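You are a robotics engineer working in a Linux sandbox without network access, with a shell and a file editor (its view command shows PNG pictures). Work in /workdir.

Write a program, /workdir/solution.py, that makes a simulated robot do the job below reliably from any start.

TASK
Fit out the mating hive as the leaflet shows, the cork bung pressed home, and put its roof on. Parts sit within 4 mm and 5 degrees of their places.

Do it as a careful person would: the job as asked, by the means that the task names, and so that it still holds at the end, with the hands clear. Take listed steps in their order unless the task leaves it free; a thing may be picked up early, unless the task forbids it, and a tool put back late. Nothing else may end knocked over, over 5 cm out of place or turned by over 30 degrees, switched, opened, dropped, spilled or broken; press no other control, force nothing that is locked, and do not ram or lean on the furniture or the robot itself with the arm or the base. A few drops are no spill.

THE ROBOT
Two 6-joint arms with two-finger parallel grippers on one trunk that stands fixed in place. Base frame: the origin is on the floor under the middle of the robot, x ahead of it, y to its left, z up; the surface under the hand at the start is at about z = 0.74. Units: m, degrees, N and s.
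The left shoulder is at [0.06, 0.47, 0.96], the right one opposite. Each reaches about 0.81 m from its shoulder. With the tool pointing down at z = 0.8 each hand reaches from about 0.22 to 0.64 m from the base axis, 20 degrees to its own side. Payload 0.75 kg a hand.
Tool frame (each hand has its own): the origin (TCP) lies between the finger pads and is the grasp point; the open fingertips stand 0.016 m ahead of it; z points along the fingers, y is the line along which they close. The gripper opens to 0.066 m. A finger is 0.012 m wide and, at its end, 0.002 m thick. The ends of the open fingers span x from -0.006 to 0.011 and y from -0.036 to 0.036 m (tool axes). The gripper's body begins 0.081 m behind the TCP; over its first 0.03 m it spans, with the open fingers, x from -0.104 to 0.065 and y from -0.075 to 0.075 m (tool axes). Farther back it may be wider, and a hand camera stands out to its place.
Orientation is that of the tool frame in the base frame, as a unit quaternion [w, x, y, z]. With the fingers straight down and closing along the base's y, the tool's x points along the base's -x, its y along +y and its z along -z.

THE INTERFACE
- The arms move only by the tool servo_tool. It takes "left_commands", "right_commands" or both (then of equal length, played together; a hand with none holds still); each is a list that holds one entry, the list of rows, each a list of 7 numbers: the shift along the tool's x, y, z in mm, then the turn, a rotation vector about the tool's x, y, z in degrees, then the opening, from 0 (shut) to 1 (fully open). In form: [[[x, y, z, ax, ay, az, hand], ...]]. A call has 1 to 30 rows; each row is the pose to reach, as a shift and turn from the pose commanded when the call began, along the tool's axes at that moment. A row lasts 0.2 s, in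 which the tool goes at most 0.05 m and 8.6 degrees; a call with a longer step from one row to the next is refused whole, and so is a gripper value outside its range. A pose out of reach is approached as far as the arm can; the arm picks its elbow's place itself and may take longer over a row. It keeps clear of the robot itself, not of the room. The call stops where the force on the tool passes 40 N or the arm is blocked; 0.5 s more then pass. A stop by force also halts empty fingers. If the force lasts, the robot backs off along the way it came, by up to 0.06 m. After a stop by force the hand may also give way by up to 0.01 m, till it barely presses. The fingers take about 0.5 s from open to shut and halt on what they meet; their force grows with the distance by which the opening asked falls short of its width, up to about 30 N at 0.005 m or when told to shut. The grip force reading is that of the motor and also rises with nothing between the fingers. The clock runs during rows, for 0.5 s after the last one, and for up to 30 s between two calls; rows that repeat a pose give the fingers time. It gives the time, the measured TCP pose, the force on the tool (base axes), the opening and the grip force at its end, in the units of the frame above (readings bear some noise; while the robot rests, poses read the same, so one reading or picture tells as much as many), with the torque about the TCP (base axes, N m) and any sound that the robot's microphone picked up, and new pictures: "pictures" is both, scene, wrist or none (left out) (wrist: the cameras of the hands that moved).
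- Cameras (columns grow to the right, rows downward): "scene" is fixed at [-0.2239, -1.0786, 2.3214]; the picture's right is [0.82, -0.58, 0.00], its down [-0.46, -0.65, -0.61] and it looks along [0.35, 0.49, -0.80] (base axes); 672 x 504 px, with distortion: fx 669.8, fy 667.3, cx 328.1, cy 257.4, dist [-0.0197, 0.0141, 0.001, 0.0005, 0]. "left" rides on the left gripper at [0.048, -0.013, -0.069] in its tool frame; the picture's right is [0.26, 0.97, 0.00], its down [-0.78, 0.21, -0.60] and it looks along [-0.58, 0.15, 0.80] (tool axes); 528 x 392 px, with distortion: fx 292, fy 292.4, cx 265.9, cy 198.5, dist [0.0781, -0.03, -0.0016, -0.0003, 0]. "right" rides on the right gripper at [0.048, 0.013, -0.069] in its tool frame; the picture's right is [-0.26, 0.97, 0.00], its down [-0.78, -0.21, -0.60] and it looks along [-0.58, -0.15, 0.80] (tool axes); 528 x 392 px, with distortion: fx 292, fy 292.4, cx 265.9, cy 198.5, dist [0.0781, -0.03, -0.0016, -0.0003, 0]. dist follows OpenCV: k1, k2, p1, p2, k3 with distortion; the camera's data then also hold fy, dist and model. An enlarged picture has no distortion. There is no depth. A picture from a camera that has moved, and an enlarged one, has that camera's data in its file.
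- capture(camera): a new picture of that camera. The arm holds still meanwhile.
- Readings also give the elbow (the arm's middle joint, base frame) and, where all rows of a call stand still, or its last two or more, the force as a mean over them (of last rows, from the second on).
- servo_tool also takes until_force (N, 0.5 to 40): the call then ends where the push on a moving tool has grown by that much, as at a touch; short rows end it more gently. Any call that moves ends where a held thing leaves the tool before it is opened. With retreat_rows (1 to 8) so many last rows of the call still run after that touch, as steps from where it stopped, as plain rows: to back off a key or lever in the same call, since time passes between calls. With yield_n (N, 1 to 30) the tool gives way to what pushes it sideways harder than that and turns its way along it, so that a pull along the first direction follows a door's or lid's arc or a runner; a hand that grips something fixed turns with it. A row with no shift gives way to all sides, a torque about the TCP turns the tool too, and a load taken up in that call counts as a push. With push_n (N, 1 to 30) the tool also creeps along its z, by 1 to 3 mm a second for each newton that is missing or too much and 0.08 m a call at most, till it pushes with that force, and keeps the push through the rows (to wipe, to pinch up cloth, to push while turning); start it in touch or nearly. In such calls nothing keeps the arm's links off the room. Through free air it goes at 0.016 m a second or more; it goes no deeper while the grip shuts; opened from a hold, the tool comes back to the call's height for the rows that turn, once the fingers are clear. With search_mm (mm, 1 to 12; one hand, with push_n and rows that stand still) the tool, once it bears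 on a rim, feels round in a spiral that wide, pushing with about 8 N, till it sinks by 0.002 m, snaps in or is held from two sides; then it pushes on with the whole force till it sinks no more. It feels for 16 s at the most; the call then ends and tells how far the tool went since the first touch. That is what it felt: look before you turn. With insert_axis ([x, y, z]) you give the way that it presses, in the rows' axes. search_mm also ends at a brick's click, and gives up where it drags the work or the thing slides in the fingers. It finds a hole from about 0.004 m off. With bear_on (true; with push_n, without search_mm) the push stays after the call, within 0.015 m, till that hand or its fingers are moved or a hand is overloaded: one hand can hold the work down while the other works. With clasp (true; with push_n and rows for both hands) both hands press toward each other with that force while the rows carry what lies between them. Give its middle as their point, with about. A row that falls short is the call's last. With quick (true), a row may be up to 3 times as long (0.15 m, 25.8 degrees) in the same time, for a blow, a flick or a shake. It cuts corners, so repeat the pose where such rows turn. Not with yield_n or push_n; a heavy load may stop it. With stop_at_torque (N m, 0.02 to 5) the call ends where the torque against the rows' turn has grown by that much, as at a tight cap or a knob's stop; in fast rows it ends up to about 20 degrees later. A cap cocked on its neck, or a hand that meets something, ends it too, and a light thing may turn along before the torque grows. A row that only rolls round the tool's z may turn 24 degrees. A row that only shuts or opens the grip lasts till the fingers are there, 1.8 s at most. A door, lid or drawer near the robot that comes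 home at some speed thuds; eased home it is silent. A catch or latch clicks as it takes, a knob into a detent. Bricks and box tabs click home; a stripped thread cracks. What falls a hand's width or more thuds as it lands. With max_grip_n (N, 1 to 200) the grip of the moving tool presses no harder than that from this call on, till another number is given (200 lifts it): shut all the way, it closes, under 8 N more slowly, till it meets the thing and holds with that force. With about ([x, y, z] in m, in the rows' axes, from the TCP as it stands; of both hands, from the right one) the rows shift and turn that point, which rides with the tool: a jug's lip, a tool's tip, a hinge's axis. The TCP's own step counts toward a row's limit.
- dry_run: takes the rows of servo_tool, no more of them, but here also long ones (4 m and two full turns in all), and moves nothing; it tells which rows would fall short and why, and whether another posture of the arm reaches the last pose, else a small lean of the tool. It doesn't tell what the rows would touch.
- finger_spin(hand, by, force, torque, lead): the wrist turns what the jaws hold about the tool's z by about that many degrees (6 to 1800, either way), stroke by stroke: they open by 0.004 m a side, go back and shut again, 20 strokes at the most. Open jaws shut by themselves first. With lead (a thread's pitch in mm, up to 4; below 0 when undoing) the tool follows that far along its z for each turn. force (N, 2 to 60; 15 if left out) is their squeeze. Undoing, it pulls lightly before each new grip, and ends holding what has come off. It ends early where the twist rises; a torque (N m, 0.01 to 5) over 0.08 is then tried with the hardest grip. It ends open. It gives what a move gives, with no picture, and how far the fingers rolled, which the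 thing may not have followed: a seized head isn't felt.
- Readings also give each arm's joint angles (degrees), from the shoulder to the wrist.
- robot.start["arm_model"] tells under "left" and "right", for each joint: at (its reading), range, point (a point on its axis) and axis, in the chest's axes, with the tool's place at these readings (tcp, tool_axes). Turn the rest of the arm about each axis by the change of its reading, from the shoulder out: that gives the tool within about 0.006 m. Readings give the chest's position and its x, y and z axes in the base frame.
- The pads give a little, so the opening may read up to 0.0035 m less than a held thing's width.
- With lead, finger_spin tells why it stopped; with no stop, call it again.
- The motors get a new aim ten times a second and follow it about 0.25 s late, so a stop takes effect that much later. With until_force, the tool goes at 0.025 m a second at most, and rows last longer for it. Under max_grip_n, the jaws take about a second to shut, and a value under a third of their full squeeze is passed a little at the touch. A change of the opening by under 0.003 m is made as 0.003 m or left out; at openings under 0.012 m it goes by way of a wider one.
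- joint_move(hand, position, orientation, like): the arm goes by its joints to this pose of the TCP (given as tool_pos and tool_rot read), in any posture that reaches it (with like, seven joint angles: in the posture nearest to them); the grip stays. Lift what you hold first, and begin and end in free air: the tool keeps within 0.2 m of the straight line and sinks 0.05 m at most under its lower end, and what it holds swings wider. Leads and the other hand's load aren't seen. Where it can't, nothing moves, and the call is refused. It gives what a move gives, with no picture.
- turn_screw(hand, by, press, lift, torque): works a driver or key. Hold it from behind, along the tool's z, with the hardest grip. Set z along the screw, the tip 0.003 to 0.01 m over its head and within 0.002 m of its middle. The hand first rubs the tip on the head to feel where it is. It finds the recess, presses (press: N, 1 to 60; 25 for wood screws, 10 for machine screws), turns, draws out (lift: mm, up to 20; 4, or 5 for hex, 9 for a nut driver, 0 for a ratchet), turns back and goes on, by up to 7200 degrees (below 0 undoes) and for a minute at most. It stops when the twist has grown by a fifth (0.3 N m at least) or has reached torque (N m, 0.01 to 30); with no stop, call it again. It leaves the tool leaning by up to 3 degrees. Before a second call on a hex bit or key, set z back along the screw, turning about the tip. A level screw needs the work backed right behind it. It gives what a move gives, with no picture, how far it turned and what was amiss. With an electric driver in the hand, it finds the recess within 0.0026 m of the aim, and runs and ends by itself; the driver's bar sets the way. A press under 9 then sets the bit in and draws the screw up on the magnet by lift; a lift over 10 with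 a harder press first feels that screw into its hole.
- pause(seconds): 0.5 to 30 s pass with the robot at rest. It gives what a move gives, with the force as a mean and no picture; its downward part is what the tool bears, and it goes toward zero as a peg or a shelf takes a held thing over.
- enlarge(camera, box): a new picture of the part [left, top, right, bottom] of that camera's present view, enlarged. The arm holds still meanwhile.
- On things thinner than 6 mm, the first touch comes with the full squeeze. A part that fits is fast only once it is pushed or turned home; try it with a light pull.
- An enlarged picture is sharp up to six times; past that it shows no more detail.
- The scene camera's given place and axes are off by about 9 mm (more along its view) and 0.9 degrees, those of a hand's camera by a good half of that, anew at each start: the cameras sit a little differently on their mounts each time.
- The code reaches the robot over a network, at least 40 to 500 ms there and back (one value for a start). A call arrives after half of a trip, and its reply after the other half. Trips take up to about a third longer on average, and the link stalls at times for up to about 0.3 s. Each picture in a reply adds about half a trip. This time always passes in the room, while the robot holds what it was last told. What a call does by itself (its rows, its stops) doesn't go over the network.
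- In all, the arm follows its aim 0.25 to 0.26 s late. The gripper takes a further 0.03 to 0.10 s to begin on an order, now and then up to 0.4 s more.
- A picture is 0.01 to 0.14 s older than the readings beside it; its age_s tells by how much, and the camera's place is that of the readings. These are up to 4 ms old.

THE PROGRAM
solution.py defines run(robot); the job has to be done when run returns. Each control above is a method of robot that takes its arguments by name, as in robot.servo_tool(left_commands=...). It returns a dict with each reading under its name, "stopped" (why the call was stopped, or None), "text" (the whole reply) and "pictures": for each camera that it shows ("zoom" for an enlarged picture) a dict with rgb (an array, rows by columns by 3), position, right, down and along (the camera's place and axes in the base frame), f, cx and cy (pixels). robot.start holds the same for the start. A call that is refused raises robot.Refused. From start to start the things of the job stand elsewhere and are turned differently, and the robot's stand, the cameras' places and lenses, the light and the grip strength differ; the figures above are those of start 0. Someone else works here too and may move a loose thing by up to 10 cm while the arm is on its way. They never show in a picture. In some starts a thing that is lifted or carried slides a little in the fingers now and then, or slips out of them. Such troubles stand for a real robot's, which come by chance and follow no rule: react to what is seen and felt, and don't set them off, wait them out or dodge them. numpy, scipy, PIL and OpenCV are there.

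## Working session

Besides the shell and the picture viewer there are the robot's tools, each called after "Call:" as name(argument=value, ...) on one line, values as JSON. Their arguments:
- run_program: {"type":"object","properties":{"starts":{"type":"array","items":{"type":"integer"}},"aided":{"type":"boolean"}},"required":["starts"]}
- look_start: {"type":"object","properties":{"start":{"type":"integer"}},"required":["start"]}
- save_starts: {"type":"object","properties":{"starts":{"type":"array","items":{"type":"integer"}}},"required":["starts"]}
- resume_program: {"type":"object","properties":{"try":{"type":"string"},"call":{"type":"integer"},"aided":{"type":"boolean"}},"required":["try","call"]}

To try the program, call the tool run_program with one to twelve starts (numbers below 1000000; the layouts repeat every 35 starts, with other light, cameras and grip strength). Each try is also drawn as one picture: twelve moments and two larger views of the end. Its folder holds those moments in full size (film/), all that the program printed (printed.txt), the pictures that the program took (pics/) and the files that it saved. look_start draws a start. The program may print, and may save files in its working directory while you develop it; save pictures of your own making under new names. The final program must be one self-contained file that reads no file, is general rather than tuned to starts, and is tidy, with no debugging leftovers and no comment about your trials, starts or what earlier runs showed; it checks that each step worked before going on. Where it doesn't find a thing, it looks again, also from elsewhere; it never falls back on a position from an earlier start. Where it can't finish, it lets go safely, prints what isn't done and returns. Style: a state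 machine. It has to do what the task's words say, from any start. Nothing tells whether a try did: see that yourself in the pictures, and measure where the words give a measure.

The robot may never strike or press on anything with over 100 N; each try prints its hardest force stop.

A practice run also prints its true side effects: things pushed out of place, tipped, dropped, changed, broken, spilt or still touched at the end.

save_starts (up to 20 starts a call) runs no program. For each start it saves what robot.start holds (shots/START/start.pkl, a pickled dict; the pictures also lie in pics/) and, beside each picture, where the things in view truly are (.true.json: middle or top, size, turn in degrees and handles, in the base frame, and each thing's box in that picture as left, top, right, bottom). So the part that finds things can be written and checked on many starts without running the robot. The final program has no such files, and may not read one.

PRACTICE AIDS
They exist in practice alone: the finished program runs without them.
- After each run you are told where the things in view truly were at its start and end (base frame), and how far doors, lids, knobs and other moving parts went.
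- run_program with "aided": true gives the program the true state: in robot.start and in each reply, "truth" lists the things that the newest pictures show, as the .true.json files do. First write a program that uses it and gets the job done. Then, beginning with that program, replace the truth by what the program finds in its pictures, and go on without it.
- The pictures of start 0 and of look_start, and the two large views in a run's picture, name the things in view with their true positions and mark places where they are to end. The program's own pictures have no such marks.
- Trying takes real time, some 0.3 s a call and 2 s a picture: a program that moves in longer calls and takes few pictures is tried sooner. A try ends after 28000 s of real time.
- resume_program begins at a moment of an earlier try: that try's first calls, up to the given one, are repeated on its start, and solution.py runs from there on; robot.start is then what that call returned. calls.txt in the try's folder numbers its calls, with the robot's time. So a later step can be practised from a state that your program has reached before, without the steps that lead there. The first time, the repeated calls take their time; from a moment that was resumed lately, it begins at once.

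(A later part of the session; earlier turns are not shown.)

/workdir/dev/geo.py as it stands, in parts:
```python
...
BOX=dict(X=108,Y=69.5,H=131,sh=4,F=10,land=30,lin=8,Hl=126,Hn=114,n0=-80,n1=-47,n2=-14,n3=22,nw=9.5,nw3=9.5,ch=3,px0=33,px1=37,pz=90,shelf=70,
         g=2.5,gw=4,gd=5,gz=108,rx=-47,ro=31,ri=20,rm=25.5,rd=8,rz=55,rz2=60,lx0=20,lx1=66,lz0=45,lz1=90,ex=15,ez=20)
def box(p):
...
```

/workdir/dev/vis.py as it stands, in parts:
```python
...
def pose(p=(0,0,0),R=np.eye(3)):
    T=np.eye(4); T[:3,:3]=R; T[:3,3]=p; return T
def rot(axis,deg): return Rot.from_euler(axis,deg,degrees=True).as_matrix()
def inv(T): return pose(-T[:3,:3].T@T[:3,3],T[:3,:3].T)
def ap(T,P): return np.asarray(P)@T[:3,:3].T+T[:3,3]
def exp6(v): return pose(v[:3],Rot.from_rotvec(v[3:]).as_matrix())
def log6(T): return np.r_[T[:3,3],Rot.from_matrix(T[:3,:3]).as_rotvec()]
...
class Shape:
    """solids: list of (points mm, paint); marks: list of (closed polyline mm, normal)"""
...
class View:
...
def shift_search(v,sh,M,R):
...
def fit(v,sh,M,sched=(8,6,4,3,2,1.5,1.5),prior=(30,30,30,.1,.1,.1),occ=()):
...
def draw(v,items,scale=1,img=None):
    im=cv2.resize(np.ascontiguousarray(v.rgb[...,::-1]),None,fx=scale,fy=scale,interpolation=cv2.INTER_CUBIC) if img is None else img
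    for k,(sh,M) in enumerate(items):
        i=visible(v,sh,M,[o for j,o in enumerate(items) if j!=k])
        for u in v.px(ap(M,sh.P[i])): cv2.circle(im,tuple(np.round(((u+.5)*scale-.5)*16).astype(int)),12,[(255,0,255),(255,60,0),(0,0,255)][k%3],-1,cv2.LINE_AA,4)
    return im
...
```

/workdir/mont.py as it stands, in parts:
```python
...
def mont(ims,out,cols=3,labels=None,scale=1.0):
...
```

```bash
cd /workdir; ls -l --time-style=full-iso runs/008*/log.pkl| cut -c25-
sed -i 's/^BOX=dict.*/BOX=dict(X=108,Y=69.5,H=130.3,sh=3.8,F=12,land=30,lin=8.2,Hl=124.6,Hn=111.5,n0=-79,n1=-45,n2=-11,n3=23,nw=9,nw3=9,ch=2.6,px0=35,px1=39,pz=91.3,shelf=75.3,/; s/^         g=2.5.*/         g=2.4,gw=5,gd=5.4,gz=108,rx=-45,ro=31,ri=20,rm=25.8,rd=7.5,rz=62,rz2=70,lx0=22.5,lx1=68.5,lz0=46,lz1=92,ex=15,ez=25)/' dev/geo.py
cat > dev/c2.py <<'EOF'
import sys,glob,pickle; sys.path[:0]=['dev','.']
from geo import *; from mont import mont
np.set_printoptions(precision=1,suppress=True,linewidth=200)
S=Shape(*box(BOX)); out={}
for d in sorted(glob.glob('runs/008*/log.pkl')):
    ims=[]; out[d]=[]
    for k,e in enumerate(pickle.load(open(d,'rb'))):
        if e['kind']=='pic' and e['tag']=='box':
            v=View(e['pic']); B=pose([417,-96,740])@pose((0,15,0)); M=inv(v.T)@B; M=shift_search(v,S,M,50); M,sc,H=fit(v,S,M,(10,8,6,5,4,3,2,1.5,1.5,1.5),prior=(50,50,50,.2,.2,.2))
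            C=B@inv(M); Tt=pose(e['p']*1000,e['R']); Ttrue=C@inv(v.T)@Tt
            print(k,'%.2f'%sc,'tcp err',Ttrue[:3,3]-Tt[:3,3],'rot',np.degrees(log6(Ttrue@inv(Tt))[3:]),'q',np.array(e['q'])[[0,1,3,4,5,6]])
            ims.append(draw(v,[(S,M)])); out[d].append((k,e,M,sc,H,v.T))
        elif e['kind']=='pic' and e['side']!='scene': ims.append(View(e['pic']).rgb[...,::-1])
    if '39' in d: mont(ims[:18:2]+[ims[17]]+ims[-3:-1],'pics/a.png',4,scale=.9)
pickle.dump(out,open('dev/fit008.pkl','wb'))
EOF
python3 dev/c2.py
```

```text
 22566266 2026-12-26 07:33:20.718297604 +0000 runs/008_start39/log.pkl
 22565805 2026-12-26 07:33:45.990296469 +0000 runs/008_start4/log.pkl
2 0.76 tcp err [ 4.2  4.  -0.6] rot [-0.7 -1.5  2.3] q [ 48.2  11.5  85.7  -0.5  82.1 -11.4]
4 0.75 tcp err [ 2.9  4.3 -2.9] rot [-0.5 -1.3  2. ] q [ 47.4  34.   50.5   0.4 108.8 -12.4]
6 0.71 tcp err [3.  4.6 0.1] rot [-0.8 -1.7  2.5] q [ 47.9  10.8  99.9  -0.9  58.1 -11.3]
8 0.74 tcp err [ 1.   5.4 -1.2] rot [-0.9 -1.7  2.1] q [ 37.3  17.   75.9   1.6  85.5 -67.4]
10 0.77 tcp err [-0.3  6.  -2.1] rot [-0.6 -1.6  2.2] q [ 47.2  35.6  53.   -9.  100.5 -58.7]
12 0.78 tcp err [-2.9  4.9 -1.3] rot [-0.8 -1.9  2. ] q [  36.4   36.    51.5    2.3   93.4 -108. ]
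14 0.84 tcp err [-4.3  3.8 -1.3] rot [-0.6 -1.7  1.7] q [  40.4   49.3   23.9   -2.2  104.7 -134.4]
16 0.75 tcp err [ 0.5  4.6 -0.5] rot [-1.3 -1.9  2.3] q [ 29.8  14.   94.4  16.5  64.9 -81.8]
18 0.71 tcp err [ 3.2  4.1 -1.6] rot [-0.6 -1.5  2.3] q [ 47.3  24.8  75.1   0.1  81.7 -13. ]
20 0.81 tcp err [ 4.1  1.5 -0.8] rot [-0.4 -1.3  2.3] q [56.  23.1 74.7 -2.  83.1 41.2]
22 0.86 tcp err [ 3.  -1.  -1.4] rot [-0.  -1.3  2. ] q [54.3 32.8 55.5  2.7 91.9 69.1]
24 0.85 tcp err [ 3.3  1.3 -4.4] rot [-0.2 -1.3  1.7] q [ 44.8  43.2  40.1  13.9 109.8  33.4]
26 0.79 tcp err [3.4 1.9 0.8] rot [-0.3 -1.3  2.5] q [ 62.3  18.   85.9 -11.5  72.4  50.6]
28 0.75 tcp err [ 3.9  3.8 -0.5] rot [-0.7 -1.4  2.3] q [ 48.2  11.6  86.6  -0.6  81.6 -11.5]
30 0.81 tcp err [ 2.5  4.7 -3.2] rot [-0.4 -1.2  1.7] q [ 47.4  40.2  32.2   0.4 124.7 -12.3]
32 0.72 tcp err [ 3.7  4.2 -0. ] rot [-0.8 -1.7  2.4] q [ 47.9   5.   99.4  -0.9  67.2 -11.9]
34 0.64 tcp err [-0.6  4.2 -0.2] rot [-1.3 -1.8  2.6] q [ 30.7  11.6 120.3  24.2  34.7 -93.4]
37 0.71 tcp err [ 3.8  3.4 -0.3] rot [-0.8 -1.6  2.3] q [44.1 21.9 79.1  0.2 70.6 -1. ]
43 0.72 tcp err [ 4.   3.7 -0.3] rot [-0.8 -1.6  2.3] q [44.  23.  77.3 -0.1 71.5 -1. ]
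47 0.69 tcp err [ 3.8  3.8 -0.5] rot [-0.8 -1.6  2.3] q [43.7 23.5 76.4 -0.1 71.9 -1.3]
53 0.70 tcp err [ 3.9  3.9 -0.7] rot [-0.8 -1.6  2.3] q [43.7 23.6 76.7  0.1 71.9 -1.3]
57 0.69 tcp err [ 3.8  3.9 -0.5] rot [-0.8 -1.6  2.3] q [44.1 23.5 77.9  0.1 71.4 -0.9]
63 0.75 tcp err [ 3.8  4.  -0.2] rot [-0.9 -1.5  2.3] q [44.5 23.5 77.6  0.1 71.4 -0.5]
67 0.78 tcp err [ 3.8  4.2 -0.2] rot [-0.9 -1.5  2.3] q [44.8 23.5 76.4  0.  72.  -0.1]
73 0.75 tcp err [ 4.   4.  -0.4] rot [-0.9 -1.5  2.3] q [44.7 23.6 76.8  0.  71.9 -0.3]
77 0.69 tcp err [ 3.7  3.8 -0.4] rot [-0.8 -1.6  2.3] q [44.4 23.6 78.   0.  71.4 -0.6]
83 0.71 tcp err [ 3.8  3.8 -0.3] rot [-0.8 -1.6  2.3] q [44.3 23.5 78.   0.  71.7 -0.6]
87 0.72 tcp err [ 3.8  3.7 -0.7] rot [-0.8 -1.6  2.3] q [44.3 23.5 77.5  0.  72.5 -0.6]
93 0.70 tcp err [ 3.9  3.8 -0.6] rot [-0.8 -1.5  2.3] q [44.2 23.4 77.5  0.1 72.2 -0.8]
97 0.71 tcp err [ 3.7  3.9 -0.3] rot [-0.8 -1.6  2.3] q [44.2 23.3 77.8  0.1 71.5 -0.8]
102 0.61 tcp err [ 4.6  0.6 -1.3] rot [-0.8 -1.4  2.6] q [42.2 23.2 87.   0.5 62.8 41.6]
2 0.77 tcp err [-1.1 -0.8  5.1] rot [-0.6 -1.3  1.2] q [ 47.9  11.6  85.6  -0.4  82.4 -11.6]
4 0.74 tcp err [-0.8  0.5  4.4] rot [-0.6 -1.3  1. ] q [ 47.2  33.6  51.2   0.5 108.4 -12.3]
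6 0.71 tcp err [-2.4 -1.2  4.5] rot [-0.5 -1.3  1.6] q [ 47.9  10.7 100.   -0.9  58.  -11.5]
8 0.79 tcp err [ 1.1 -2.3  4.9] rot [-1.  -1.4  1.2] q [ 37.2  16.9  76.1   1.5  85.3 -67.6]
10 0.79 tcp err [0.5 0.1 5.6] rot [-0.6 -1.5  1.1] q [ 47.2  35.4  53.1  -8.9 100.7 -58.6]
12 0.81 tcp err [ 2.8 -0.7  4.2] rot [-1.1 -1.5  1. ] q [  36.3   35.9   52.     2.4   93.2 -108. ]
14 0.88 tcp err [2.9 1.5 5.1] rot [-0.8 -1.7  0.7] q [  40.2   50.    22.4   -2.1  105.6 -134.9]
16 0.80 tcp err [ 0.9 -4.7  3.1] rot [-1.2 -1.3  1.3] q [ 29.5  14.   94.6  16.8  65.  -81.9]
18 0.75 tcp err [-1.5 -0.4  4.6] rot [-0.5 -1.3  1.3] q [ 47.1  24.9  74.9   0.   81.6 -12.8]
20 0.85 tcp err [-3.3  2.   4.6] rot [-0.1 -1.3  1.3] q [56.  22.8 74.8 -1.9 83.1 41.3]
22 0.90 tcp err [-3.1  2.7  4.8] rot [ 0.2 -1.4  1.1] q [54.4 32.9 55.1  2.6 92.2 69.1]
24 0.86 tcp err [-1.8  1.7  3.7] rot [-0.3 -1.3  0.8] q [ 44.8  42.5  41.4  14.  108.9  33.2]
26 0.85 tcp err [-4.7  2.5  4.9] rot [ 0.1 -1.2  1.7] q [ 62.1  18.1  85.5 -11.3  72.5  50.2]
28 0.77 tcp err [-1.2 -0.7  5.1] rot [-0.6 -1.3  1.3] q [ 47.9  11.4  86.6  -0.4  81.5 -11.9]
30 0.77 tcp err [-1.2  1.2  4.5] rot [-0.5 -1.2  0.7] q [ 47.2  39.9  32.7   0.5 124.5 -12.6]
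32 0.75 tcp err [-1.8 -1.3  4.9] rot [-0.6 -1.3  1.4] q [ 47.8   5.1  99.2  -0.7  67.6 -11.7]
34 0.65 tcp err [-0.1 -5.   2.9] rot [-1.1 -1.1  1.8] q [ 30.4  11.7 120.   24.2  35.1 -93.4]
37 0.76 tcp err [-2.8 -0.   4.6] rot [-0.7 -1.3  1.3] q [43.9 22.2 78.6  0.4 71.1 -1.1]
43 0.76 tcp err [-2.8  0.   4.6] rot [-0.6 -1.3  1.3] q [43.8 23.  77.1  0.3 71.9 -1.1]
47 0.77 tcp err [-2.6 -0.   4.2] rot [-0.6 -1.3  1.3] q [43.4 23.7 76.1  0.3 72.2 -1.5]
53 0.76 tcp err [-2.9 -0.1  4.4] rot [-0.6 -1.3  1.3] q [43.5 23.8 76.1  0.3 72.3 -1.5]
57 0.75 tcp err [-2.7 -0.   4.5] rot [-0.6 -1.3  1.3] q [43.9 23.8 77.1  0.3 72.1 -1.1]
63 0.71 tcp err [-2.9  0.   4.6] rot [-0.7 -1.3  1.3] q [44.3 23.8 77.   0.3 72.1 -0.7]
67 0.80 tcp err [-2.9  0.2  4.8] rot [-0.8 -1.3  1.3] q [44.8 23.8 75.7  0.2 72.6 -0.2]
73 0.78 tcp err [-3.   0.1  4.8] rot [-0.8 -1.3  1.3] q [44.7 23.9 75.9  0.2 72.6 -0.2]
77 0.72 tcp err [-3.   0.   4.6] rot [-0.6 -1.3  1.3] q [44.3 23.9 77.2  0.2 72.  -0.7]
83 0.73 tcp err [-2.7 -0.   4.5] rot [-0.6 -1.3  1.3] q [44.2 23.8 77.3  0.2 72.2 -0.7]
87 0.73 tcp err [-2.8 -0.1  4.5] rot [-0.6 -1.3  1.4] q [44.2 23.7 77.2  0.2 73.  -0.7]
93 0.74 tcp err [-2.7 -0.   4.4] rot [-0.6 -1.3  1.3] q [44.2 23.6 77.1  0.2 72.7 -0.7]
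97 0.74 tcp err [-2.7 -0.2  4.4] rot [-0.6 -1.3  1.4] q [44.2 23.5 77.4  0.2 71.9 -0.8]
102 0.62 tcp err [-3.   2.2  4.4] rot [-0.6 -1.3  1.5] q [42.1 23.4 86.8  0.7 63.1 41.4]
```

View /workdir/pics/a.png

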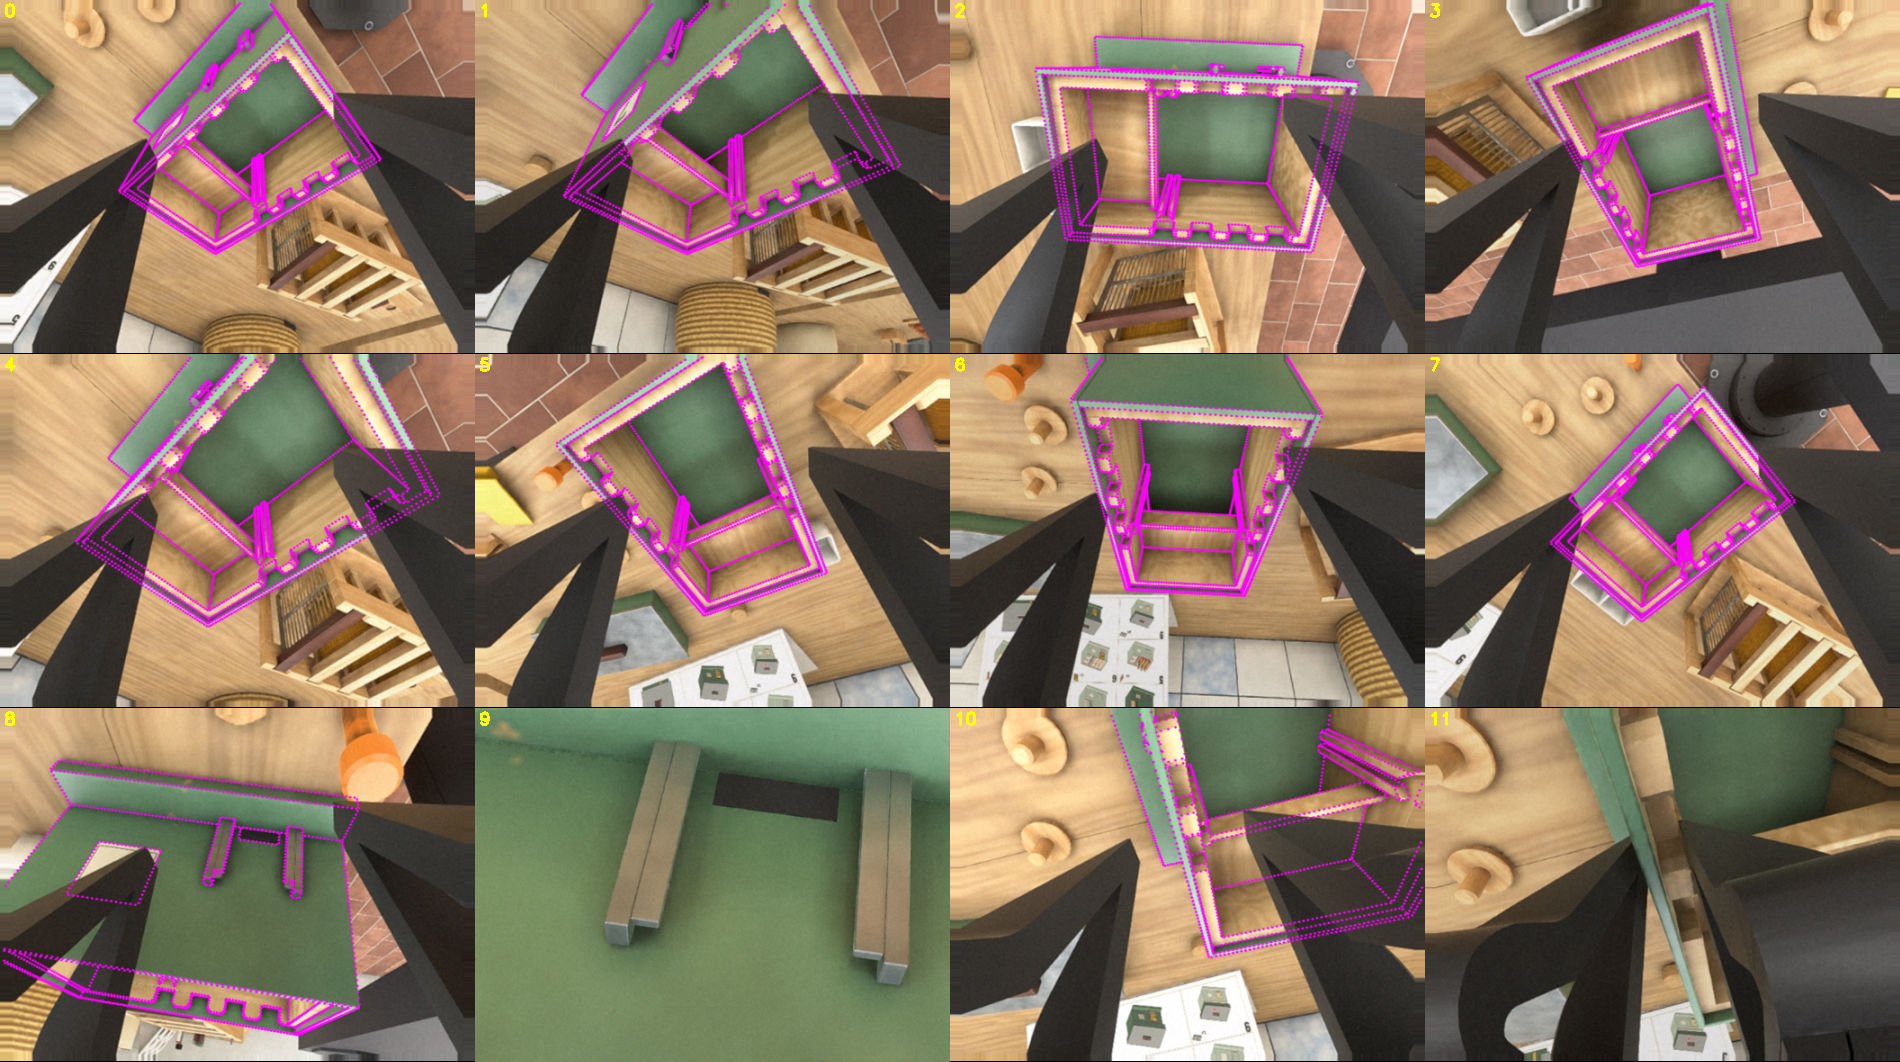

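```bash
cd /workdir; cat > dev/c3.py <<'EOF'
import sys,glob,pickle; sys.path[:0]=['dev','.']
from geo import *; from mont import mont
np.set_printoptions(precision=1,suppress=True,linewidth=200)
log=pickle.load(open('runs/008_start4/log.pkl','rb'))
for k,e in enumerate(log):
    if k>=36 and e['kind'] in('go','pause'):
        r=e['r']
        print(k,e['kind'],(e['cp']*1000-[420,-120,970]) if 'cp' in e else '',np.array(r['right_tool_pos'])*1000-[420,-120,970],r['right_wrist_force'],*((r['right_wrist_torque'],r['right_opening'],r['right_finger_force'],r['stopped']) if k>96 else ()))
print(log[-2]['r']['text'])
EOF
python3 dev/c3.py
```

```text
36 go [0. 0. 0.] [-6.9 -8.2 -8.8] [-8.5, -9.4, -3.3]
38 go [1. 0. 0.] [-6.2 -7.3 -8.9] [-10.4, -9.6, -4.3]
39 go [2. 0. 0.] [-6.1 -7.1 -8.1] [-11.1, -9.5, -3.7]
40 go [3. 0. 0.] [-5.3 -6.3 -7.1] [-10.9, -9.7, -3.3]
41 go [4. 0. 0.] [-4.3 -6.5 -7.5] [-10.4, -10.2, -3.0]
42 go [5. 0. 0.] [-3.8 -6.1 -7.7] [-11.0, -9.6, -3.0]
44 go [6. 0. 0.] [-2.5 -6.6 -7.8] [-11.7, -9.4, -4.3]
45 go [8. 0. 0.] [-0.4 -7.2 -8.4] [-10.7, -10.3, -3.9]
46 go [10.  0.  0.] [ 1.3 -6.5 -8.4] [-11.3, -10.6, -3.4]
48 go [9. 0. 0.] [ 1.7 -6.8 -8.2] [-10.3, -9.8, -3.9]
49 go [8. 0. 0.] [ 1.8 -6.8 -8.1] [-3.0, -2.1, 1.0]
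50 go [7. 0. 0.] [ 1.8 -6.8 -8.2] [-2.2, -1.8, -1.5]
51 go [6. 0. 0.] [ 1.5 -7.  -8.8] [5.2, 3.4, 4.2]
52 go [5. 0. 0.] [ 0.8 -6.5 -9.2] [1.3, 1.6, 2.9]
54 go [4. 0. 0.] [ -0.1  -6.7 -10.1] [4.8, 4.2, 3.5]
55 go [2. 0. 0.] [ -2.   -6.2 -11.1] [7.0, 5.1, 3.8]
56 go [0. 0. 0.] [ -4.3  -6.  -14.3] [7.9, 7.5, 3.1]
58 go [0. 1. 0.] [ -4.6  -5.9 -14.5] [7.0, 5.6, 1.3]
59 go [0. 2. 0.] [ -5.4  -5.4 -14.6] [1.8, 0.4, 0.2]
60 go [0. 3. 0.] [ -5.5  -5.2 -14.5] [-1.2, -2.5, -2.0]
61 go [0. 4. 0.] [ -6.   -4.5 -14.2] [-6.6, -7.4, -3.8]
62 go [0. 5. 0.] [ -6.4  -3.1 -13.6] [-6.8, -6.9, -4.1]
64 go [0. 6. 0.] [ -6.8  -1.4 -12. ] [-7.3, -8.1, -4.4]
65 go [0. 8. 0.] [-6.8  0.6 -9.1] [-8.8, -9.4, -4.1]
66 go [ 0. 10.  0.] [-6.1  2.3 -6.9] [-10.4, -10.6, -3.3]
68 go [0. 9. 0.] [-6.   2.6 -6.7] [-8.7, -9.9, -2.4]
69 go [0. 8. 0.] [-5.9  2.7 -6.7] [-5.3, -5.2, -0.8]
70 go [0. 7. 0.] [-6.   2.7 -6.7] [2.0, 1.6, 1.9]
71 go [0. 6. 0.] [-6.6  2.2 -7.7] [3.6, 4.9, 4.4]
72 go [0. 5. 0.] [-6.2  1.1 -8.7] [4.1, 3.7, 3.7]
74 go [0. 4. 0.] [-6.3  0.2 -9.7] [4.2, 5.4, 3.3]
75 go [0. 2. 0.] [ -6.2  -2.3 -13.3] [6.3, 7.3, 2.8]
76 go [0. 0. 0.] [ -6.4  -4.4 -15.6] [7.2, 8.9, 2.8]
78 go [0. 0. 1.] [ -6.5  -4.7 -15.7] [6.8, 7.6, 2.0]
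79 go [0. 0. 2.] [ -6.5  -4.8 -15.7] [0.0, 0.5, -3.1]
80 go [0. 0. 3.] [ -6.4  -4.8 -15.6] [4.6, 4.8, -0.7]
81 go [0. 0. 4.] [ -6.7  -5.4 -15.6] [3.0, 4.3, -1.5]
82 go [0. 0. 5.] [ -6.7  -5.5 -15.4] [3.0, 2.7, -2.2]
84 go [0. 0. 6.] [ -7.   -5.9 -15.2] [3.2, 3.6, -2.3]
85 go [0. 0. 8.] [ -7.6  -6.5 -15.1] [1.9, 2.1, -3.5]
86 go [ 0.  0. 10.] [ -8.6  -7.4 -14.5] [-1.5, -1.1, -6.6]
88 go [0. 0. 9.] [ -8.   -7.1 -13.9] [0.3, 0.0, -5.3]
89 go [0. 0. 8.] [ -7.9  -7.  -13.5] [0.0, 0.8, -4.5]
90 go [0. 0. 7.] [ -7.8  -7.1 -13.1] [3.7, 3.9, -0.4]
91 go [0. 0. 6.] [ -7.5  -6.9 -12.9] [5.0, 5.3, -0.1]
92 go [0. 0. 5.] [ -7.1  -6.2 -12.6] [8.1, 7.1, 2.2]
94 go [0. 0. 4.] [ -6.9  -6.1 -12.5] [6.0, 5.0, 1.8]
95 go [0. 0. 2.] [ -6.1  -5.5 -12.6] [8.6, 7.9, 3.2]
96 go [0. 0. 0.] [ -6.1  -5.4 -13.7] [6.6, 6.9, 3.9]
98 pause  [ -6.3  -5.6 -13.9] [4.3, 4.8, 1.7] [-0.13, 0.15, 0.01] 0.066 0.0 None
99 pause  [ -6.4  -5.7 -14.1] [3.3, 2.3, 1.9] [-0.14, 0.09, -0.01] 0.066 0.1 None
100 pause  [ -6.4  -5.8 -14.1] [2.5, 2.9, 2.0] [-0.12, 0.04, -0.04] 0.066 0.0 None
101 go [ -3.  -26.5 -40. ] [ -6.5 -27.3 -60.6] [9.0, 8.9, 1.1] [-0.21, 0.26, -0.03] 0.0399 0.0 None
103 go [  -3.   -26.5 -105. ] [   2.2  -20.2 -110.1] [1.5, 1.7, 5.0] [-0.2, 0.29, 0.01] 0.0399 0.1 None
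104 go [  -3.   -26.5 -105. ] [   2.7  -21.7 -111.5] [2.4, 2.0, 9.4] [-0.58, 0.31, -0.11] 0.0125 32.7 None
106 go [ -3.  -26.5 -97. ] [   1.9  -22.4 -111.6] [3.5, 2.5, -1.7] [-0.11, -0.33, -0.14] 0.0125 32.9 None
107 go [ -3.  -26.5 -89. ] [  -1.1  -24.7 -111.5] [4.5, 5.4, -5.4] [-0.17, -0.47, -0.09] 0.0125 33.1 None
108 go [ -3.  -26.5 -81. ] [  -4.   -27.1 -111.4] [6.9, 5.2, -9.5] [-0.12, -0.4, 0.0] 0.0125 32.1 None
109 go [ -3.  -26.5 -73. ] [  -6.7  -29.4 -111.1] [4.9, 4.9, -13.8] [-0.25, -0.28, -0.01] 0.0122 32.7 None
110 go [ -3.  -26.5 -65. ] [  -8.7  -31.5 -106.7] [2.5, 1.6, -14.4] [-0.25, -0.32, 0.01] 0.0122 33.5 None
112 go [ 67.  -26.5 -80. ] [ 64.9 -27.2 -93.8] [-15.7, -10.3, -7.4] [-0.29, -0.27, -0.02] 0.0122 33.5 None
113 go [  67.   -26.5 -105. ] [  68.9  -24.1 -111.2] [-8.6, -5.8, 2.5] [-0.55, 0.39, 0.02] 0.0125 32.6 None
114 go [  67.   -26.5 -105. ] [  69.   -24.  -111.1] [-4.8, -3.7, -1.7] [0.15, -0.29, -0.01] 0.0396 0.0 None
115 go [ 67.  -26.5   0. ] [ 59.  -33.9 -25.4] [-0.3, 0.1, -5.9] [0.08, -0.33, 0.02] 0.0396 0.1 None
time_s: 140.2
left_tool_pos: [0.249, 0.4523, 1.0998]
left_tool_rot: [-0.003, 0.0, 1.0, -0.003]
left_wrist_force: [-0.5, 0.4, 0.2]
left_wrist_torque: [-0.03, 0.01, 0.02]
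left_opening: 0.066
left_finger_force: 0.0
left_joint angles: [5.0, -31.2, 0.0, 111.2, 0.3, 100.3, 5.0]
left_elbow: [-0.0439, 0.4791, 1.247]
right_tool_pos: [0.479, -0.1539, 0.9446]
right_tool_rot: [0.033, 0.0, 0.999, 0.04]
right_wrist_force: [-0.3, 0.1, -5.9]
right_wrist_torque: [0.08, -0.33, 0.02]
right_opening: 0.0396
right_finger_force: 0.1
right_joint angles: [36.5, 31.5, 0.0, 66.4, 1.5, 76.3, 36.3]
right_elbow: [0.227, -0.347, 1.1851]
right joints allow a turn about the tool's z of: [130.0, -210.0]
chest position: [0.0001, 0.0, 0.96]
chest axes: [[1.0, 0.0, 0.0], [0.0, 1.0, 0.0], [0.0, 0.0, 1.0]]
```

```bash
cd /workdir; cat > dev/kin.py <<'EOF'
from vis import *
IDX=[0,1,3,4,5,6]
class Chain:
    def __init__(s,m,chest):
        s.q0=np.radians(m['at'])[IDX]; s.w=np.array(m['axis'])[IDX]; s.w/=np.linalg.norm(s.w,axis=1,keepdims=True)
        s.p=(np.array(m['point'])[IDX]+chest)*1000; s.lim=np.radians(m['range'])[IDX]
        s.T0=pose((np.array(m['tcp'])+chest)*1000,Rot.from_matrix(np.array(m['tool_axes']).T).as_matrix())
    def fk(s,q,full=False):
        T=np.eye(4); W=[];P=[]
        for w,p,R in zip(s.w,s.p,Rot.from_rotvec(s.w*(q-s.q0)[:,None]).as_matrix()):
            W.append(T[:3,:3]@w);P.append(ap(T,p)); T=T@pose(p-R@p,R)
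        T=T@s.T0
        if not full: return T
        W,P=np.array(W),np.array(P)
        return T,np.c_[np.cross(W,T[:3,3]-P),W].T,W,P
    def ik(s,T,q):
        for _ in range(20):
            A,J,_,_=s.fk(q,True); e=np.r_[T[:3,3]-A[:3,3],Rot.from_matrix(T[:3,:3]@A[:3,:3].T).as_rotvec()]
            q=q+np.linalg.solve(J,e)
            if np.abs(e).max()<1e-5: break
        return q
def q2R(q): return Rot.from_quat([q[1],q[2],q[3],q[0]]).as_matrix()
EOF
cat > dev/c4.py <<'EOF'
import sys,glob,pickle; sys.path[:0]=['dev','.']
from kin import *
np.set_printoptions(precision=2,suppress=True,linewidth=200)
st=pickle.load(open('shots/4/start.pkl','rb')); ch=Chain(st['arm_model']['right'],np.array([0,0,.96]))
log=pickle.load(open('runs/008_start4/log.pkl','rb')); qp=None; err=[]
for k,e in enumerate(log):
    if e['kind']=='go' and e['side']=='right':
        r=e['r']; q=np.radians(r['right_joint angles'])[IDX]; T=pose(np.array(r['right_tool_pos'])*1000,q2R(r['right_tool_rot']))
        err.append(log6(inv(ch.fk(q))@T)); q=ch.ik(T,q); qc=ch.ik(pose(e['cp']*1000,e['cR']),q)
        _,J,_,_=ch.fk(q,True); tau=J.T@np.r_[r['right_wrist_force'],np.array(r['right_wrist_torque'])*1000]/1000
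        if k<58 or k>77: print(k,'e',np.degrees(qc-q),'dq',np.degrees(q-qp) if qp is not None else '','tau',tau)
        qp=q
print(np.mean(err,0),np.std(err,0))
EOF
python3 dev/c4.py | sed 's/  */ /g'
```

```text
1 e [-0.18 -1.42 0.49 0.14 -0.57 -0.42] dq tau [ 0.59 0.1 -3.9 0.22 -2.71 0.05]
3 e [ 0.03 1.36 -1.56 -0.26 0.94 -0.37] dq [ -0.79 21.94 -34.36 1.03 25.95 -0.69] tau [1.11 1.32 4.03 0.38 2.98 0.04]
5 e [ 0.1 -1.46 0.8 -0.13 -0.91 0.07] dq [ 0.65 -22.91 48.72 -1.48 -50.34 0.82] tau [ 0.19 -0.05 -3.7 0.12 -2.31 0.01]
7 e [-0.13 0.81 -0.7 -0.21 0.31 -0.29] dq [-10.59 6.17 -23.84 2.43 27.25 -56.07] tau [0.14 0.73 3.72 0.1 2.35 0.01]
9 e [ 0.29 1.54 -1.63 -0.69 0.66 0.15] dq [ 9.93 18.49 -22.91 -10.34 15.32 8.85] tau [-0.34 1.76 4.55 0.25 3.27 -0.02]
11 e [-0.04 -0.51 -0.6 -0.04 -0.08 -0.47] dq [-10.8 0.55 -1.29 11.12 -7.37 -49.24] tau [ 0.08 2.14 2.83 -0.07 1.81 0.02]
13 e [ 0.48 -0.01 0.63 -0.57 -0.38 -0.11] dq [ 3.77 13.97 -29.17 -4.34 12.14 -26.94] tau [-0.2 2.38 3.66 0.02 3.69 0.01]
15 e [ 0.01 -1.43 0.16 -0.34 -0.37 0.53] dq [-10.62 -35.8 71.8 18.85 -40.35 53.04] tau [-0.33 -0.03 -3.93 0.29 -2.5 -0.05]
17 e [ 0.25 0.86 -0.73 -0.12 0.53 0.34] dq [ 17.61 10.89 -19.61 -16.83 16.56 69.02] tau [-0.25 1.2 4.38 -0.03 2.72 0.01]
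19 e [ 0.16 -1.32 -0.56 -0.09 0.22 0.27] dq [ 8.86 -2.15 -0.1 -1.85 1.4 54.05] tau [-0.37 2.5 1.52 -0.07 -0.3 -0.04]
21 e [-0.31 0.53 -0.15 0.22 -0.08 0.37] dq [ -1.6 10.11 -19.72 4.55 9.21 27.68] tau [ 0.89 2.04 5. 0.15 3.5 -0.03]
23 e [-0.13 1.16 -1.56 0.04 1.18 -0.28] dq [ -9.64 9.64 -13.72 11.4 16.66 -35.7 ] tau [ 1.28 2.22 4.91 -0.12 3.94 0.03]
25 e [ 0.39 -1.73 0.83 -0.41 -0.52 0.59] dq [ 17.31 -24.45 44.12 -25.26 -36.3 16.91] tau [ 0.6 -0.32 -4.18 -0.06 -2.75 -0. ]
27 e [-0.14 -1.21 -0.45 0.07 0.3 -0.12] dq [-14.14 -6.65 1.02 10.8 9. -62.04] tau [-0.08 2.12 1.32 -0.08 -0.38 0.01]
29 e [ -0.23 -9493.99 19182.35 396.24 -9673.81 -524.62] dq [ -0.77 28.46 -53.81 0.82 42.94 -0.78] tau [0.37 2.12 3.74 0.04 3.01 0.04]
31 e [ 0.02 5.14 -13.04 0.46 14.27 -0.34] dq [ 0.6 -34.82 66.41 -1.21 -56.91 0.99] tau [-0.26 -0.41 -3.53 -0.09 -2.12 -0.01]
33 e [ 0.64 -0.04 -6.41 -8.92 13.39 10.09] dq [-17.35 6.59 20.88 25.05 -32.49 -81.72] tau [ 0.33 -2.4 -2.46 0.33 -0.34 -0.05]
36 e [ 0.29 8.03 -15.13 -0.43 15.15 0.31] dq [ 13.48 10.59 -41.49 -23.82 36.09 92.24] tau [-0.39 1.38 4.05 -0.1 2.37 -0.01]
38 e [ 0.14 7.94 -15.03 -0.3 15.09 0.02] dq [ 0.07 0.26 -0.39 -0.13 0.17 0.21] tau [0.12 1.75 4.62 0.11 2.57 0.05]
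39 e [ 0.05 8.1 -15.14 -0.3 15.05 -0.07] dq [ 0.01 0.01 -0.17 -0. 0.16 0.01] tau [0.42 1.43 4.51 0.18 2.62 0.02]
40 e [ -0.03 8.08 -14.94 -0.3 14.86 -0.16] dq [ 0. 0.19 -0.5 -0. 0.3 0. ] tau [0.27 1.22 4.35 0.13 2.61 0.04]
41 e [ -0. 8.12 -15.1 -0.32 14.98 -0.13] dq [-0.1 0.13 -0.13 0.02 -0. -0.11] tau [-0.1 1.12 4.3 -0.02 2.64 0.04]
42 e [ -0.07 8.16 -15.21 -0.32 15.06 -0.2 ] dq [-0.01 0.14 -0.18 0. 0.04 -0.01] tau [0.33 1.09 4.26 0.11 2.61 0.02]
44 e [ -0.04 8.19 -15.28 -0.22 15.06 -0.19] dq [-0.11 0.15 -0.23 -0.1 0.12 -0.09] tau [0.64 1.78 4.81 0.27 2.76 0.02]
45 e [ 0.03 8.29 -15.61 -0.25 15.28 -0.11] dq [-0.23 0.25 -0.27 0.03 0.03 -0.24] tau [-0.06 1.6 4.66 -0.03 2.73 0.02]
46 e [ -0.04 8.3 -15.66 -0.27 15.32 -0.18] dq [-0.08 0.35 -0.56 0.01 0.21 -0.08] tau [ 0.04 1.34 4.63 -0.01 2.83 0.01]
48 e [ 0.09 8.11 -15.3 -0.27 15.15 -0.04] dq [-0.06 0.01 -0.05 0.01 0.05 -0.06] tau [-0.02 1.55 4.43 -0.04 2.55 0. ]
49 e [ 0.18 7.92 -14.96 -0.27 15. 0.04] dq [-0.01 0.01 -0.04 0. 0.03 -0.01] tau [ 0.27 -0.65 0.44 0.09 0.55 -0. ]
50 e [ 0.26 7.74 -14.68 -0.27 14.9 0.12] dq [ 0. 0. 0.01 0. -0.02 -0. ] tau [ 0.15 0.59 1.03 0.02 0.45 -0.05]
51 e [ 0.35 7.54 -14.45 -0.32 14.76 0.22] dq [-0.01 0.02 0.07 0.04 0.01 -0.02] tau [-0.53 -1.94 -2.73 -0.15 -1.17 -0.01]
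52 e [ 0.32 7.39 -14.26 -0.3 14.73 0.19] dq [ 0.1 -0.02 0.11 -0.01 -0.09 0.11] tau [ 0.19 -1.39 -1.4 0.05 -0.43 -0.06]
54 e [ 0.31 7.24 -14.17 -0.22 14.64 0.17] dq [ 0.09 -0.03 0.2 -0.08 -0.03 0.1 ] tau [-0.08 -1.42 -2.41 -0.04 -1.04 -0.06]
55 e [ 0.3 6.92 -13.8 -0.28 14.37 0.13] dq [ 0.17 -0.02 0.21 0.06 0.03 0.2 ] tau [-0.56 -1.63 -3.11 -0.18 -1.53 -0.01]
56 e [ 0.28 6.44 -13.6 -0.32 14.18 0.11] dq [ 0.19 0.13 0.37 0.04 -0.04 0.17] tau [-0.02 -1.25 -3.43 0.07 -1.9 -0.02]
78 e [ -0.05 6.41 -13.99 -0.22 14.46 -0.13] dq [-0.02 -0.05 0.1 0. -0.05 -0.02] tau [ 0.32 -0.71 -2.91 0.1 -1.73 0.02]
79 e [ -0.04 6.41 -14.18 -0.22 14.65 -0.12] dq [-0.01 -0.01 0.02 0. -0.01 -0.01] tau [ 0.15 1.31 0.68 0.05 -0.21 0.03]
80 e [ -0.03 6.38 -14.31 -0.22 14.8 -0.12] dq [-0.01 0.01 -0.04 0. 0.03 -0.01] tau [ 0.07 0.04 -1.75 0.03 -1.57 0.04]
81 e [ -0.05 6.47 -14.64 -0.11 15. -0.16] dq [ 0.02 -0.1 0.15 -0.11 -0.01 0.05] tau [ 0.49 0.37 -1.18 0.19 -1.32 0. ]
82 e [ -0.04 6.48 -14.8 -0.11 15.15 -0.15] dq [-0.01 -0.02 -0. 0. 0.03 -0.01] tau [-0.13 0.72 -0.68 -0.04 -1.09 0.05]
84 e [ -0.01 6.5 -14.98 -0.16 15.21 -0.11] dq [-0.03 -0.03 0.01 0.05 0.13 -0.04] tau [ 0.15 0.76 -0.84 0.07 -1.25 0.02]
85 e [ -0.02 6.49 -15.3 -0.14 15.28 -0.13] dq [ 0.01 -0. -0.04 -0.02 0.29 0.01] tau [ 0.07 1.37 0.05 0.06 -0.82 0.02]
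86 e [ -0.02 6.52 -15.58 -0.16 15.18 -0.12] dq [-0. -0.05 -0.07 0.02 0.48 -0.01] tau [0.12 2.93 2.24 0.02 0.19 0.01]
88 e [ -0.01 6.49 -15.24 -0.11 14.97 -0.12] dq [-0.01 0.03 -0.16 -0.04 0.02 0. ] tau [-0.08 2.36 1.38 -0.07 -0.17 -0.02]
89 e [ 0.01 6.59 -15.14 -0.18 14.92 -0.08] dq [-0.03 -0.09 0.07 0.07 -0.13 -0.04] tau [ 0.28 2.11 1.18 0.09 -0.11 -0. ]
90 e [ 0.03 6.61 -14.91 -0.19 14.66 -0.06] dq [-0.02 -0.01 -0.05 0. 0.07 -0.02] tau [ 0.08 0.44 -0.98 0.04 -0.8 0.02]
91 e [ 0.04 6.56 -14.6 -0.19 14.4 -0.06] dq [-0.01 0.06 -0.14 0. 0.08 -0.01] tau [ 0.13 0.39 -1.45 0.04 -1.08 0.02]
92 e [ 0. 6.67 -14.56 -0.15 14.61 -0.21] dq [ 0.04 -0.1 0.14 -0.03 -0.4 0.15] tau [-0.32 -0.79 -3.11 -0.14 -1.87 0.04]
94 e [ 0.05 6.68 -14.36 -0.27 14.45 -0.13] dq [-0.05 0.01 -0.03 0.12 -0.02 -0.08] tau [-0.34 -0.58 -2.22 -0.08 -1.26 0.04]
95 e [ 0.02 6.72 -14.08 -0.13 14.46 -0.2 ] dq [ 0.04 -0.01 0.07 -0.14 -0.37 0.07] tau [-0.2 -1.26 -3.63 -0.09 -2.04 0.03]
96 e [ 0.03 6.79 -14.05 -0.2 14.5 -0.16] dq [-0.02 -0.04 0.3 0.07 -0.4 -0.04] tau [ 0.13 -1.59 -3.31 0.05 -1.62 0.04]
101 e [ 0.04 3.77 -10.55 -0.68 13.49 0.78] dq [-2.03 -0.1 9.43 0.51 -8.81 42.03] tau [ 0.21 -0.83 -3.82 0.14 -2.2 0.04]
103 e [ 0.07 3.06 -6.86 -0.64 12.14 0.65] dq [-0.03 4.89 2.32 -0.04 -8.84 0.13] tau [ 0.13 -2.33 -1.88 0.09 -0.24 0. ]
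104 e [ 0.19 3. -7.06 -0.48 12.32 -0.24] dq [-0.11 0.06 0.2 -0.16 -0.18 0.89] tau [-0.17 -4.3 -3.2 -0.15 -0.27 0.08]
106 e [ 0.18 2.46 -7.78 -0.47 13.42 -0.25] dq [ 0.01 -0.08 0.15 -0.01 0.1 0.01] tau [-0.38 0.22 -1.12 -0.28 -0.97 0.09]
107 e [ 0.14 1.9 -8.31 -0.42 13.38 0.13] dq [ 0.05 -0.03 -0.09 -0.04 1.25 -0.38] tau [ 0.38 1.67 -1.02 -0.19 -1.49 0.03]
108 e [ 0.14 1.39 -8.97 -0.47 13.48 0.5 ] dq [-0. -0.06 -0.01 0.05 1.13 -0.37] tau [-0.38 3.48 -0.4 -0.45 -1.73 -0.04]
109 e [ 0.17 0.94 -9.69 -0.6 13.67 0.59] dq [-0.04 -0.08 0.01 0.13 1.05 -0.1 ] tau [ 0.15 5.84 1.53 -0.28 -1.18 -0.02]
110 e [ 0.22 0.99 -10.42 -0.66 13.78 0.66] dq [-0.05 -0.55 -0.02 0.06 1.15 -0.07] tau [-0.22 6.47 3.02 -0.47 -0.44 -0.04]
112 e [ 0.39 4.82 -11.71 -1.37 13.67 1.12] dq [ -5.2 8.51 -17.42 0.7 6.48 -5.49] tau [ 0.67 5.48 7.7 -0.22 3.85 -0.03]
113 e [ 0.37 4.23 -9.32 -1.36 12.29 1.03] dq [ 0.02 1.97 -0. -0.01 -2.38 0.09] tau [ 0.34 0.34 2.99 -0.12 2.63 -0.03]
114 e [ 0.36 4.21 -9.26 -1.36 12.25 1.03] dq [ 0. 0.02 -0.06 -0. 0.04 0. ] tau [-0.03 1.21 2.02 -0.08 0.92 -0. ]
115 e [ 0.66 7.78 -18.63 -1.48 16.61 0.95] dq [-0.3 -6.53 -5.53 0.12 13.49 0.09] tau [ 0.16 2.79 1.6 -0.11 -0.16 -0.04]
[ 0.01 -0.03 0.03 0. 0. 0. ] [0.2 0.27 0.3 0. 0. 0. ]
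```

```bash
cd /workdir
cat > dev/c5.py <<'EOF'
import sys,glob,pickle; sys.path[:0]=['dev','.']
from kin import *
from scipy.optimize import least_squares
np.set_printoptions(precision=2,suppress=True,linewidth=200)
st=pickle.load(open('shots/4/start.pkl','rb')); ch=Chain(st['arm_model']['right'],np.array([0,0,.96]))
out=pickle.load(open('dev/fit008.pkl','rb'))
for d,L in out.items():
    D=[]
    for k,e,M,sc,H,VT in L[:19]+L[-1:]:
        T=pose(e['p']*1000,e['R']); q=ch.ik(T,np.radians(e['q'])[IDX]); D.append((q,inv(T)@VT,M,VT))
    print(np.mean([log6(x[1]) for x in D],0),np.std([log6(x[1])*[1,1,1,57,57,57] for x in D],0))
    X=np.mean([log6(x[1]) for x in D],0)
    def res(x,use):
        x=x*use; r=[]
        for q,mount,M,VT in D:
            T,J,W,P=ch.fk(q,True)
            pts=[(P[2]+P[1])/2,(P[4]+P[2])/2,(T[:3,3]*.3+P[4]*.7)]; m=[.8,.8,1.0]
            tq=np.array([sum(np.cross(p-P[j],[0,0,-9.8e-3*mm])@W[j] for p,mm in list(zip(pts,m))[[0,0,1,2,2,2][j]:]) for j in range(6)])
            C=exp6(x[18:24]*[1,1,1,.01745,.01745,.01745])@ch.fk(q+np.radians(x[:6]+x[12:18]*tq))@mount@exp6(x[6:12]*[1,1,1,.01745,.01745,.01745])
            r.append(log6(inv(pose([417+x[24],-81+x[25],740],rot('z',x[26])))@C@M@pose([0,0,100]))*[1,1,1,200,200,200]-[0,0,100,0,0,0])
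        return np.r_[np.concatenate(r),x[:24]*.02,x[24:]*2]
    for name,use in [('off+mount',[1]*12+[0]*12),('+sag',[1]*18+[0]*6),('+base',[1]*24)]:
        use=np.array(use+[1]*3); s=least_squares(res,np.zeros(27),args=(use,)); r=s.fun[:len(D)*6].reshape(-1,6)
        print(name,'rms',r.std(0)/[1,1,1,3.49,3.49,3.49],'\n  dq',s.x[:6],'mount',s.x[6:12],'sag',s.x[12:18],'base',s.x[18:24],s.x[24:])
EOF
python3 dev/c5.py | sed 's/  */ /g'
```

```text
[ 47.24 12.93 -69.89 -0.45 -0.58 1.76] [0.42 0.71 0.31 0.11 0.07 0.08]
off+mount rms [0.37 0.24 0.31 0.09 0.06 0.03] 
 dq [ 0.68 -0.13 0.28 -1.45 -0.89 -7.9 ] mount [ 5.25 3.34 3.51 0.23 -4.07 5.23] sag [ -7.24 9.66 27.14 -37.07 10.52 -3.3 ] base [-17.76 21.03 -1.31 -5.69 -0.97 -11.36] [ 0.41 0.46 -0.12]
+sag rms [0.33 0.21 0.22 0.08 0.07 0.03] 
 dq [ 0.68 -0.48 0.68 -1.43 -0.85 -6.19] mount [ 3.93 2.88 3.92 0.24 -3.06 3.84] sag [ 0. 0.03 -0.09 0.84 0.06 -1.66] base [ 2.97 126.07 10.37 63.12 -3.27 4.4 ] [ 0.22 0.25 -0.12]
+base rms [0.14 0.13 0.21 0.06 0.05 0.03] 
 dq [ 1.6 -0.25 0.1 -1.42 -0.77 4.04] mount [-4.01 4.03 2.72 0.2 2.99 -4.28] sag [-0. -0.01 -0.06 -0.09 -0.04 -0.26] base [ 0.68 -8.55 -3.68 -0.38 0.28 -0.7 ] [-0. 0. -0.01]
[ 47.82 13.24 -70.17 -0.45 -0.58 1.76] [0.78 0.56 0.47 0.15 0.16 0.14]
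off+mount rms [0.29 0.25 0.24 0.09 0.04 0.04] 
 dq [ 0.67 0.07 0.07 -1.45 -0.83 -13.68] mount [12.13 2.08 -5.72 0.23 -7.88 10.77] sag [ -4.26 -11.09 -1.99 0.54 2.39 8.8 ] base [ 0.14 0.53 0.42 -1.1 4.64 -0.16] [ 0.3 0.34 -0.07]
+sag rms [0.29 0.22 0.18 0.09 0.04 0.04] 
 dq [ 0.67 -0.13 0.33 -1.44 -0.81 -11.55] mount [10.24 1.59 -5.72 0.24 -6.62 9.07] sag [ 0. 0.02 -0.05 0.49 -0.04 -1.95] base [ 0.54 15.51 -0.26 -4.36 11.97 11.12] [ 0.19 0.22 -0.08]
+base rms [0.16 0.14 0.16 0.07 0.04 0.04] 
 dq [ 1.62 -0.09 -0.07 -1.42 -0.76 -7.16] mount [ 6.3 1.8 -6.81 0.2 -4.04 5.63] sag [ 0. -0.02 -0.04 -0.34 -0.1 -0.52] base [ 0.71 -8.99 -3.49 -0.44 0.33 -0.77] [-0. 0. -0.01]
```

```bash
cd /workdir; cat > dev/e5.py <<'EOF'
def run(robot):
    log=[]; st=robot.start; rng=np.random.default_rng(int(abs(st['left_tool_pos'][0])*1e4))
    sides=['left','right']; ch={s:Chain(st['arm_model'][s],np.array(st['chest position'])) for s in sides}
    rd=lambda r,s:pose(np.array(r[s+'_tool_pos'])*1000,q2R(r[s+'_tool_rot']))
    C={s:rd(st,s) for s in sides}; Q={s:ch[s].ik(C[s],np.radians(st[s+'_joint angles'])[IDX]) for s in sides}; QC=dict(Q)
    def go(T,hold=0,n=1,g=1.0,tag=''):
        d={s:log6(inv(C[s])@T[s]) for s in sides}
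        n=int(max([n]+[np.ceil(np.linalg.norm(x[:3])/30) for x in d.values()]+[np.ceil(np.degrees(np.linalg.norm(x[3:]))/7) for x in d.values()]))
        r=robot.servo_tool(**{s+'_commands':[[[*map(float,d[s][:3]*k/n),*map(float,np.degrees(d[s][3:])*k/n),g] for k in list(range(1,n+1))+[n]*hold]] for s in sides})
        for s in sides:
            C[s]=T[s]; q0=Q[s]; Q[s]=ch[s].ik(rd(r,s),np.radians(r[s+'_joint angles'])[IDX]); QC[s]=ch[s].ik(T[s],Q[s])
            log.append(dict(kind='go',side=s,q=Q[s],q0=q0,qc=QC[s],n=n,hold=hold,tag=tag,r=r))
    D=np.diag([-1.,1,-1])
    for x,y,z,yaw,lean in [(330,250,1000,-30,0),(450,250,980,-20,0),(560,300,960,-10,15),(580,250,980,-20,30),(350,450,950,0,0),(450,500,940,30,0),(400,180,1050,-60,20)]:
        base={s:pose([x,y*m,z],rot('z',yaw*m)@rot('y',-lean)@D) for s,m in zip(sides,(1,-1))}
        go(base,tag='big'); qb=dict(Q)
        for k in range(12):
            amp=np.radians([.6,2.2,1.9,.7,1.4,.7])
            go({s:ch[s].fk(Q[s]+(qb[s]-Q[s])*.3+amp*rng.uniform(-1,1,6)*(1.5 if k%2 else .9)) for s in sides},n=1+k%3,tag='small')
        go(C,hold=8,tag='hold')
    def snap(s,box=None):
        r=robot.capture(camera=s) if box is None else robot.enlarge(camera=s,box=box)
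        log.append(dict(kind='pic',side=s,pic=list(r['pictures'].values())[0],tag='grip',T=dict((t,ch[t].fk(Q[t])) for t in sides),g=log[-1].get('g') or log[-1]['r']['right_opening']))
    TL=pose([330,130,1030],rot('z',-105)@rot('y',-45)@D)
    for yaw,g in [(0,1),(45,1),(90,1),(135,1),(180,1),(90,0),(0,0)]:
        go({'left':TL,'right':pose([330,-70,980],rot('z',yaw)@D)},g=g,hold=3); snap('left')
    snap('right')
    pickle.dump(log,open('log.pkl','wb'))
EOF
(echo "import pickle"; cat dev/vis.py; tail -n +2 dev/kin.py; cat dev/e5.py) > solution.py
```

```text
(no output)
```

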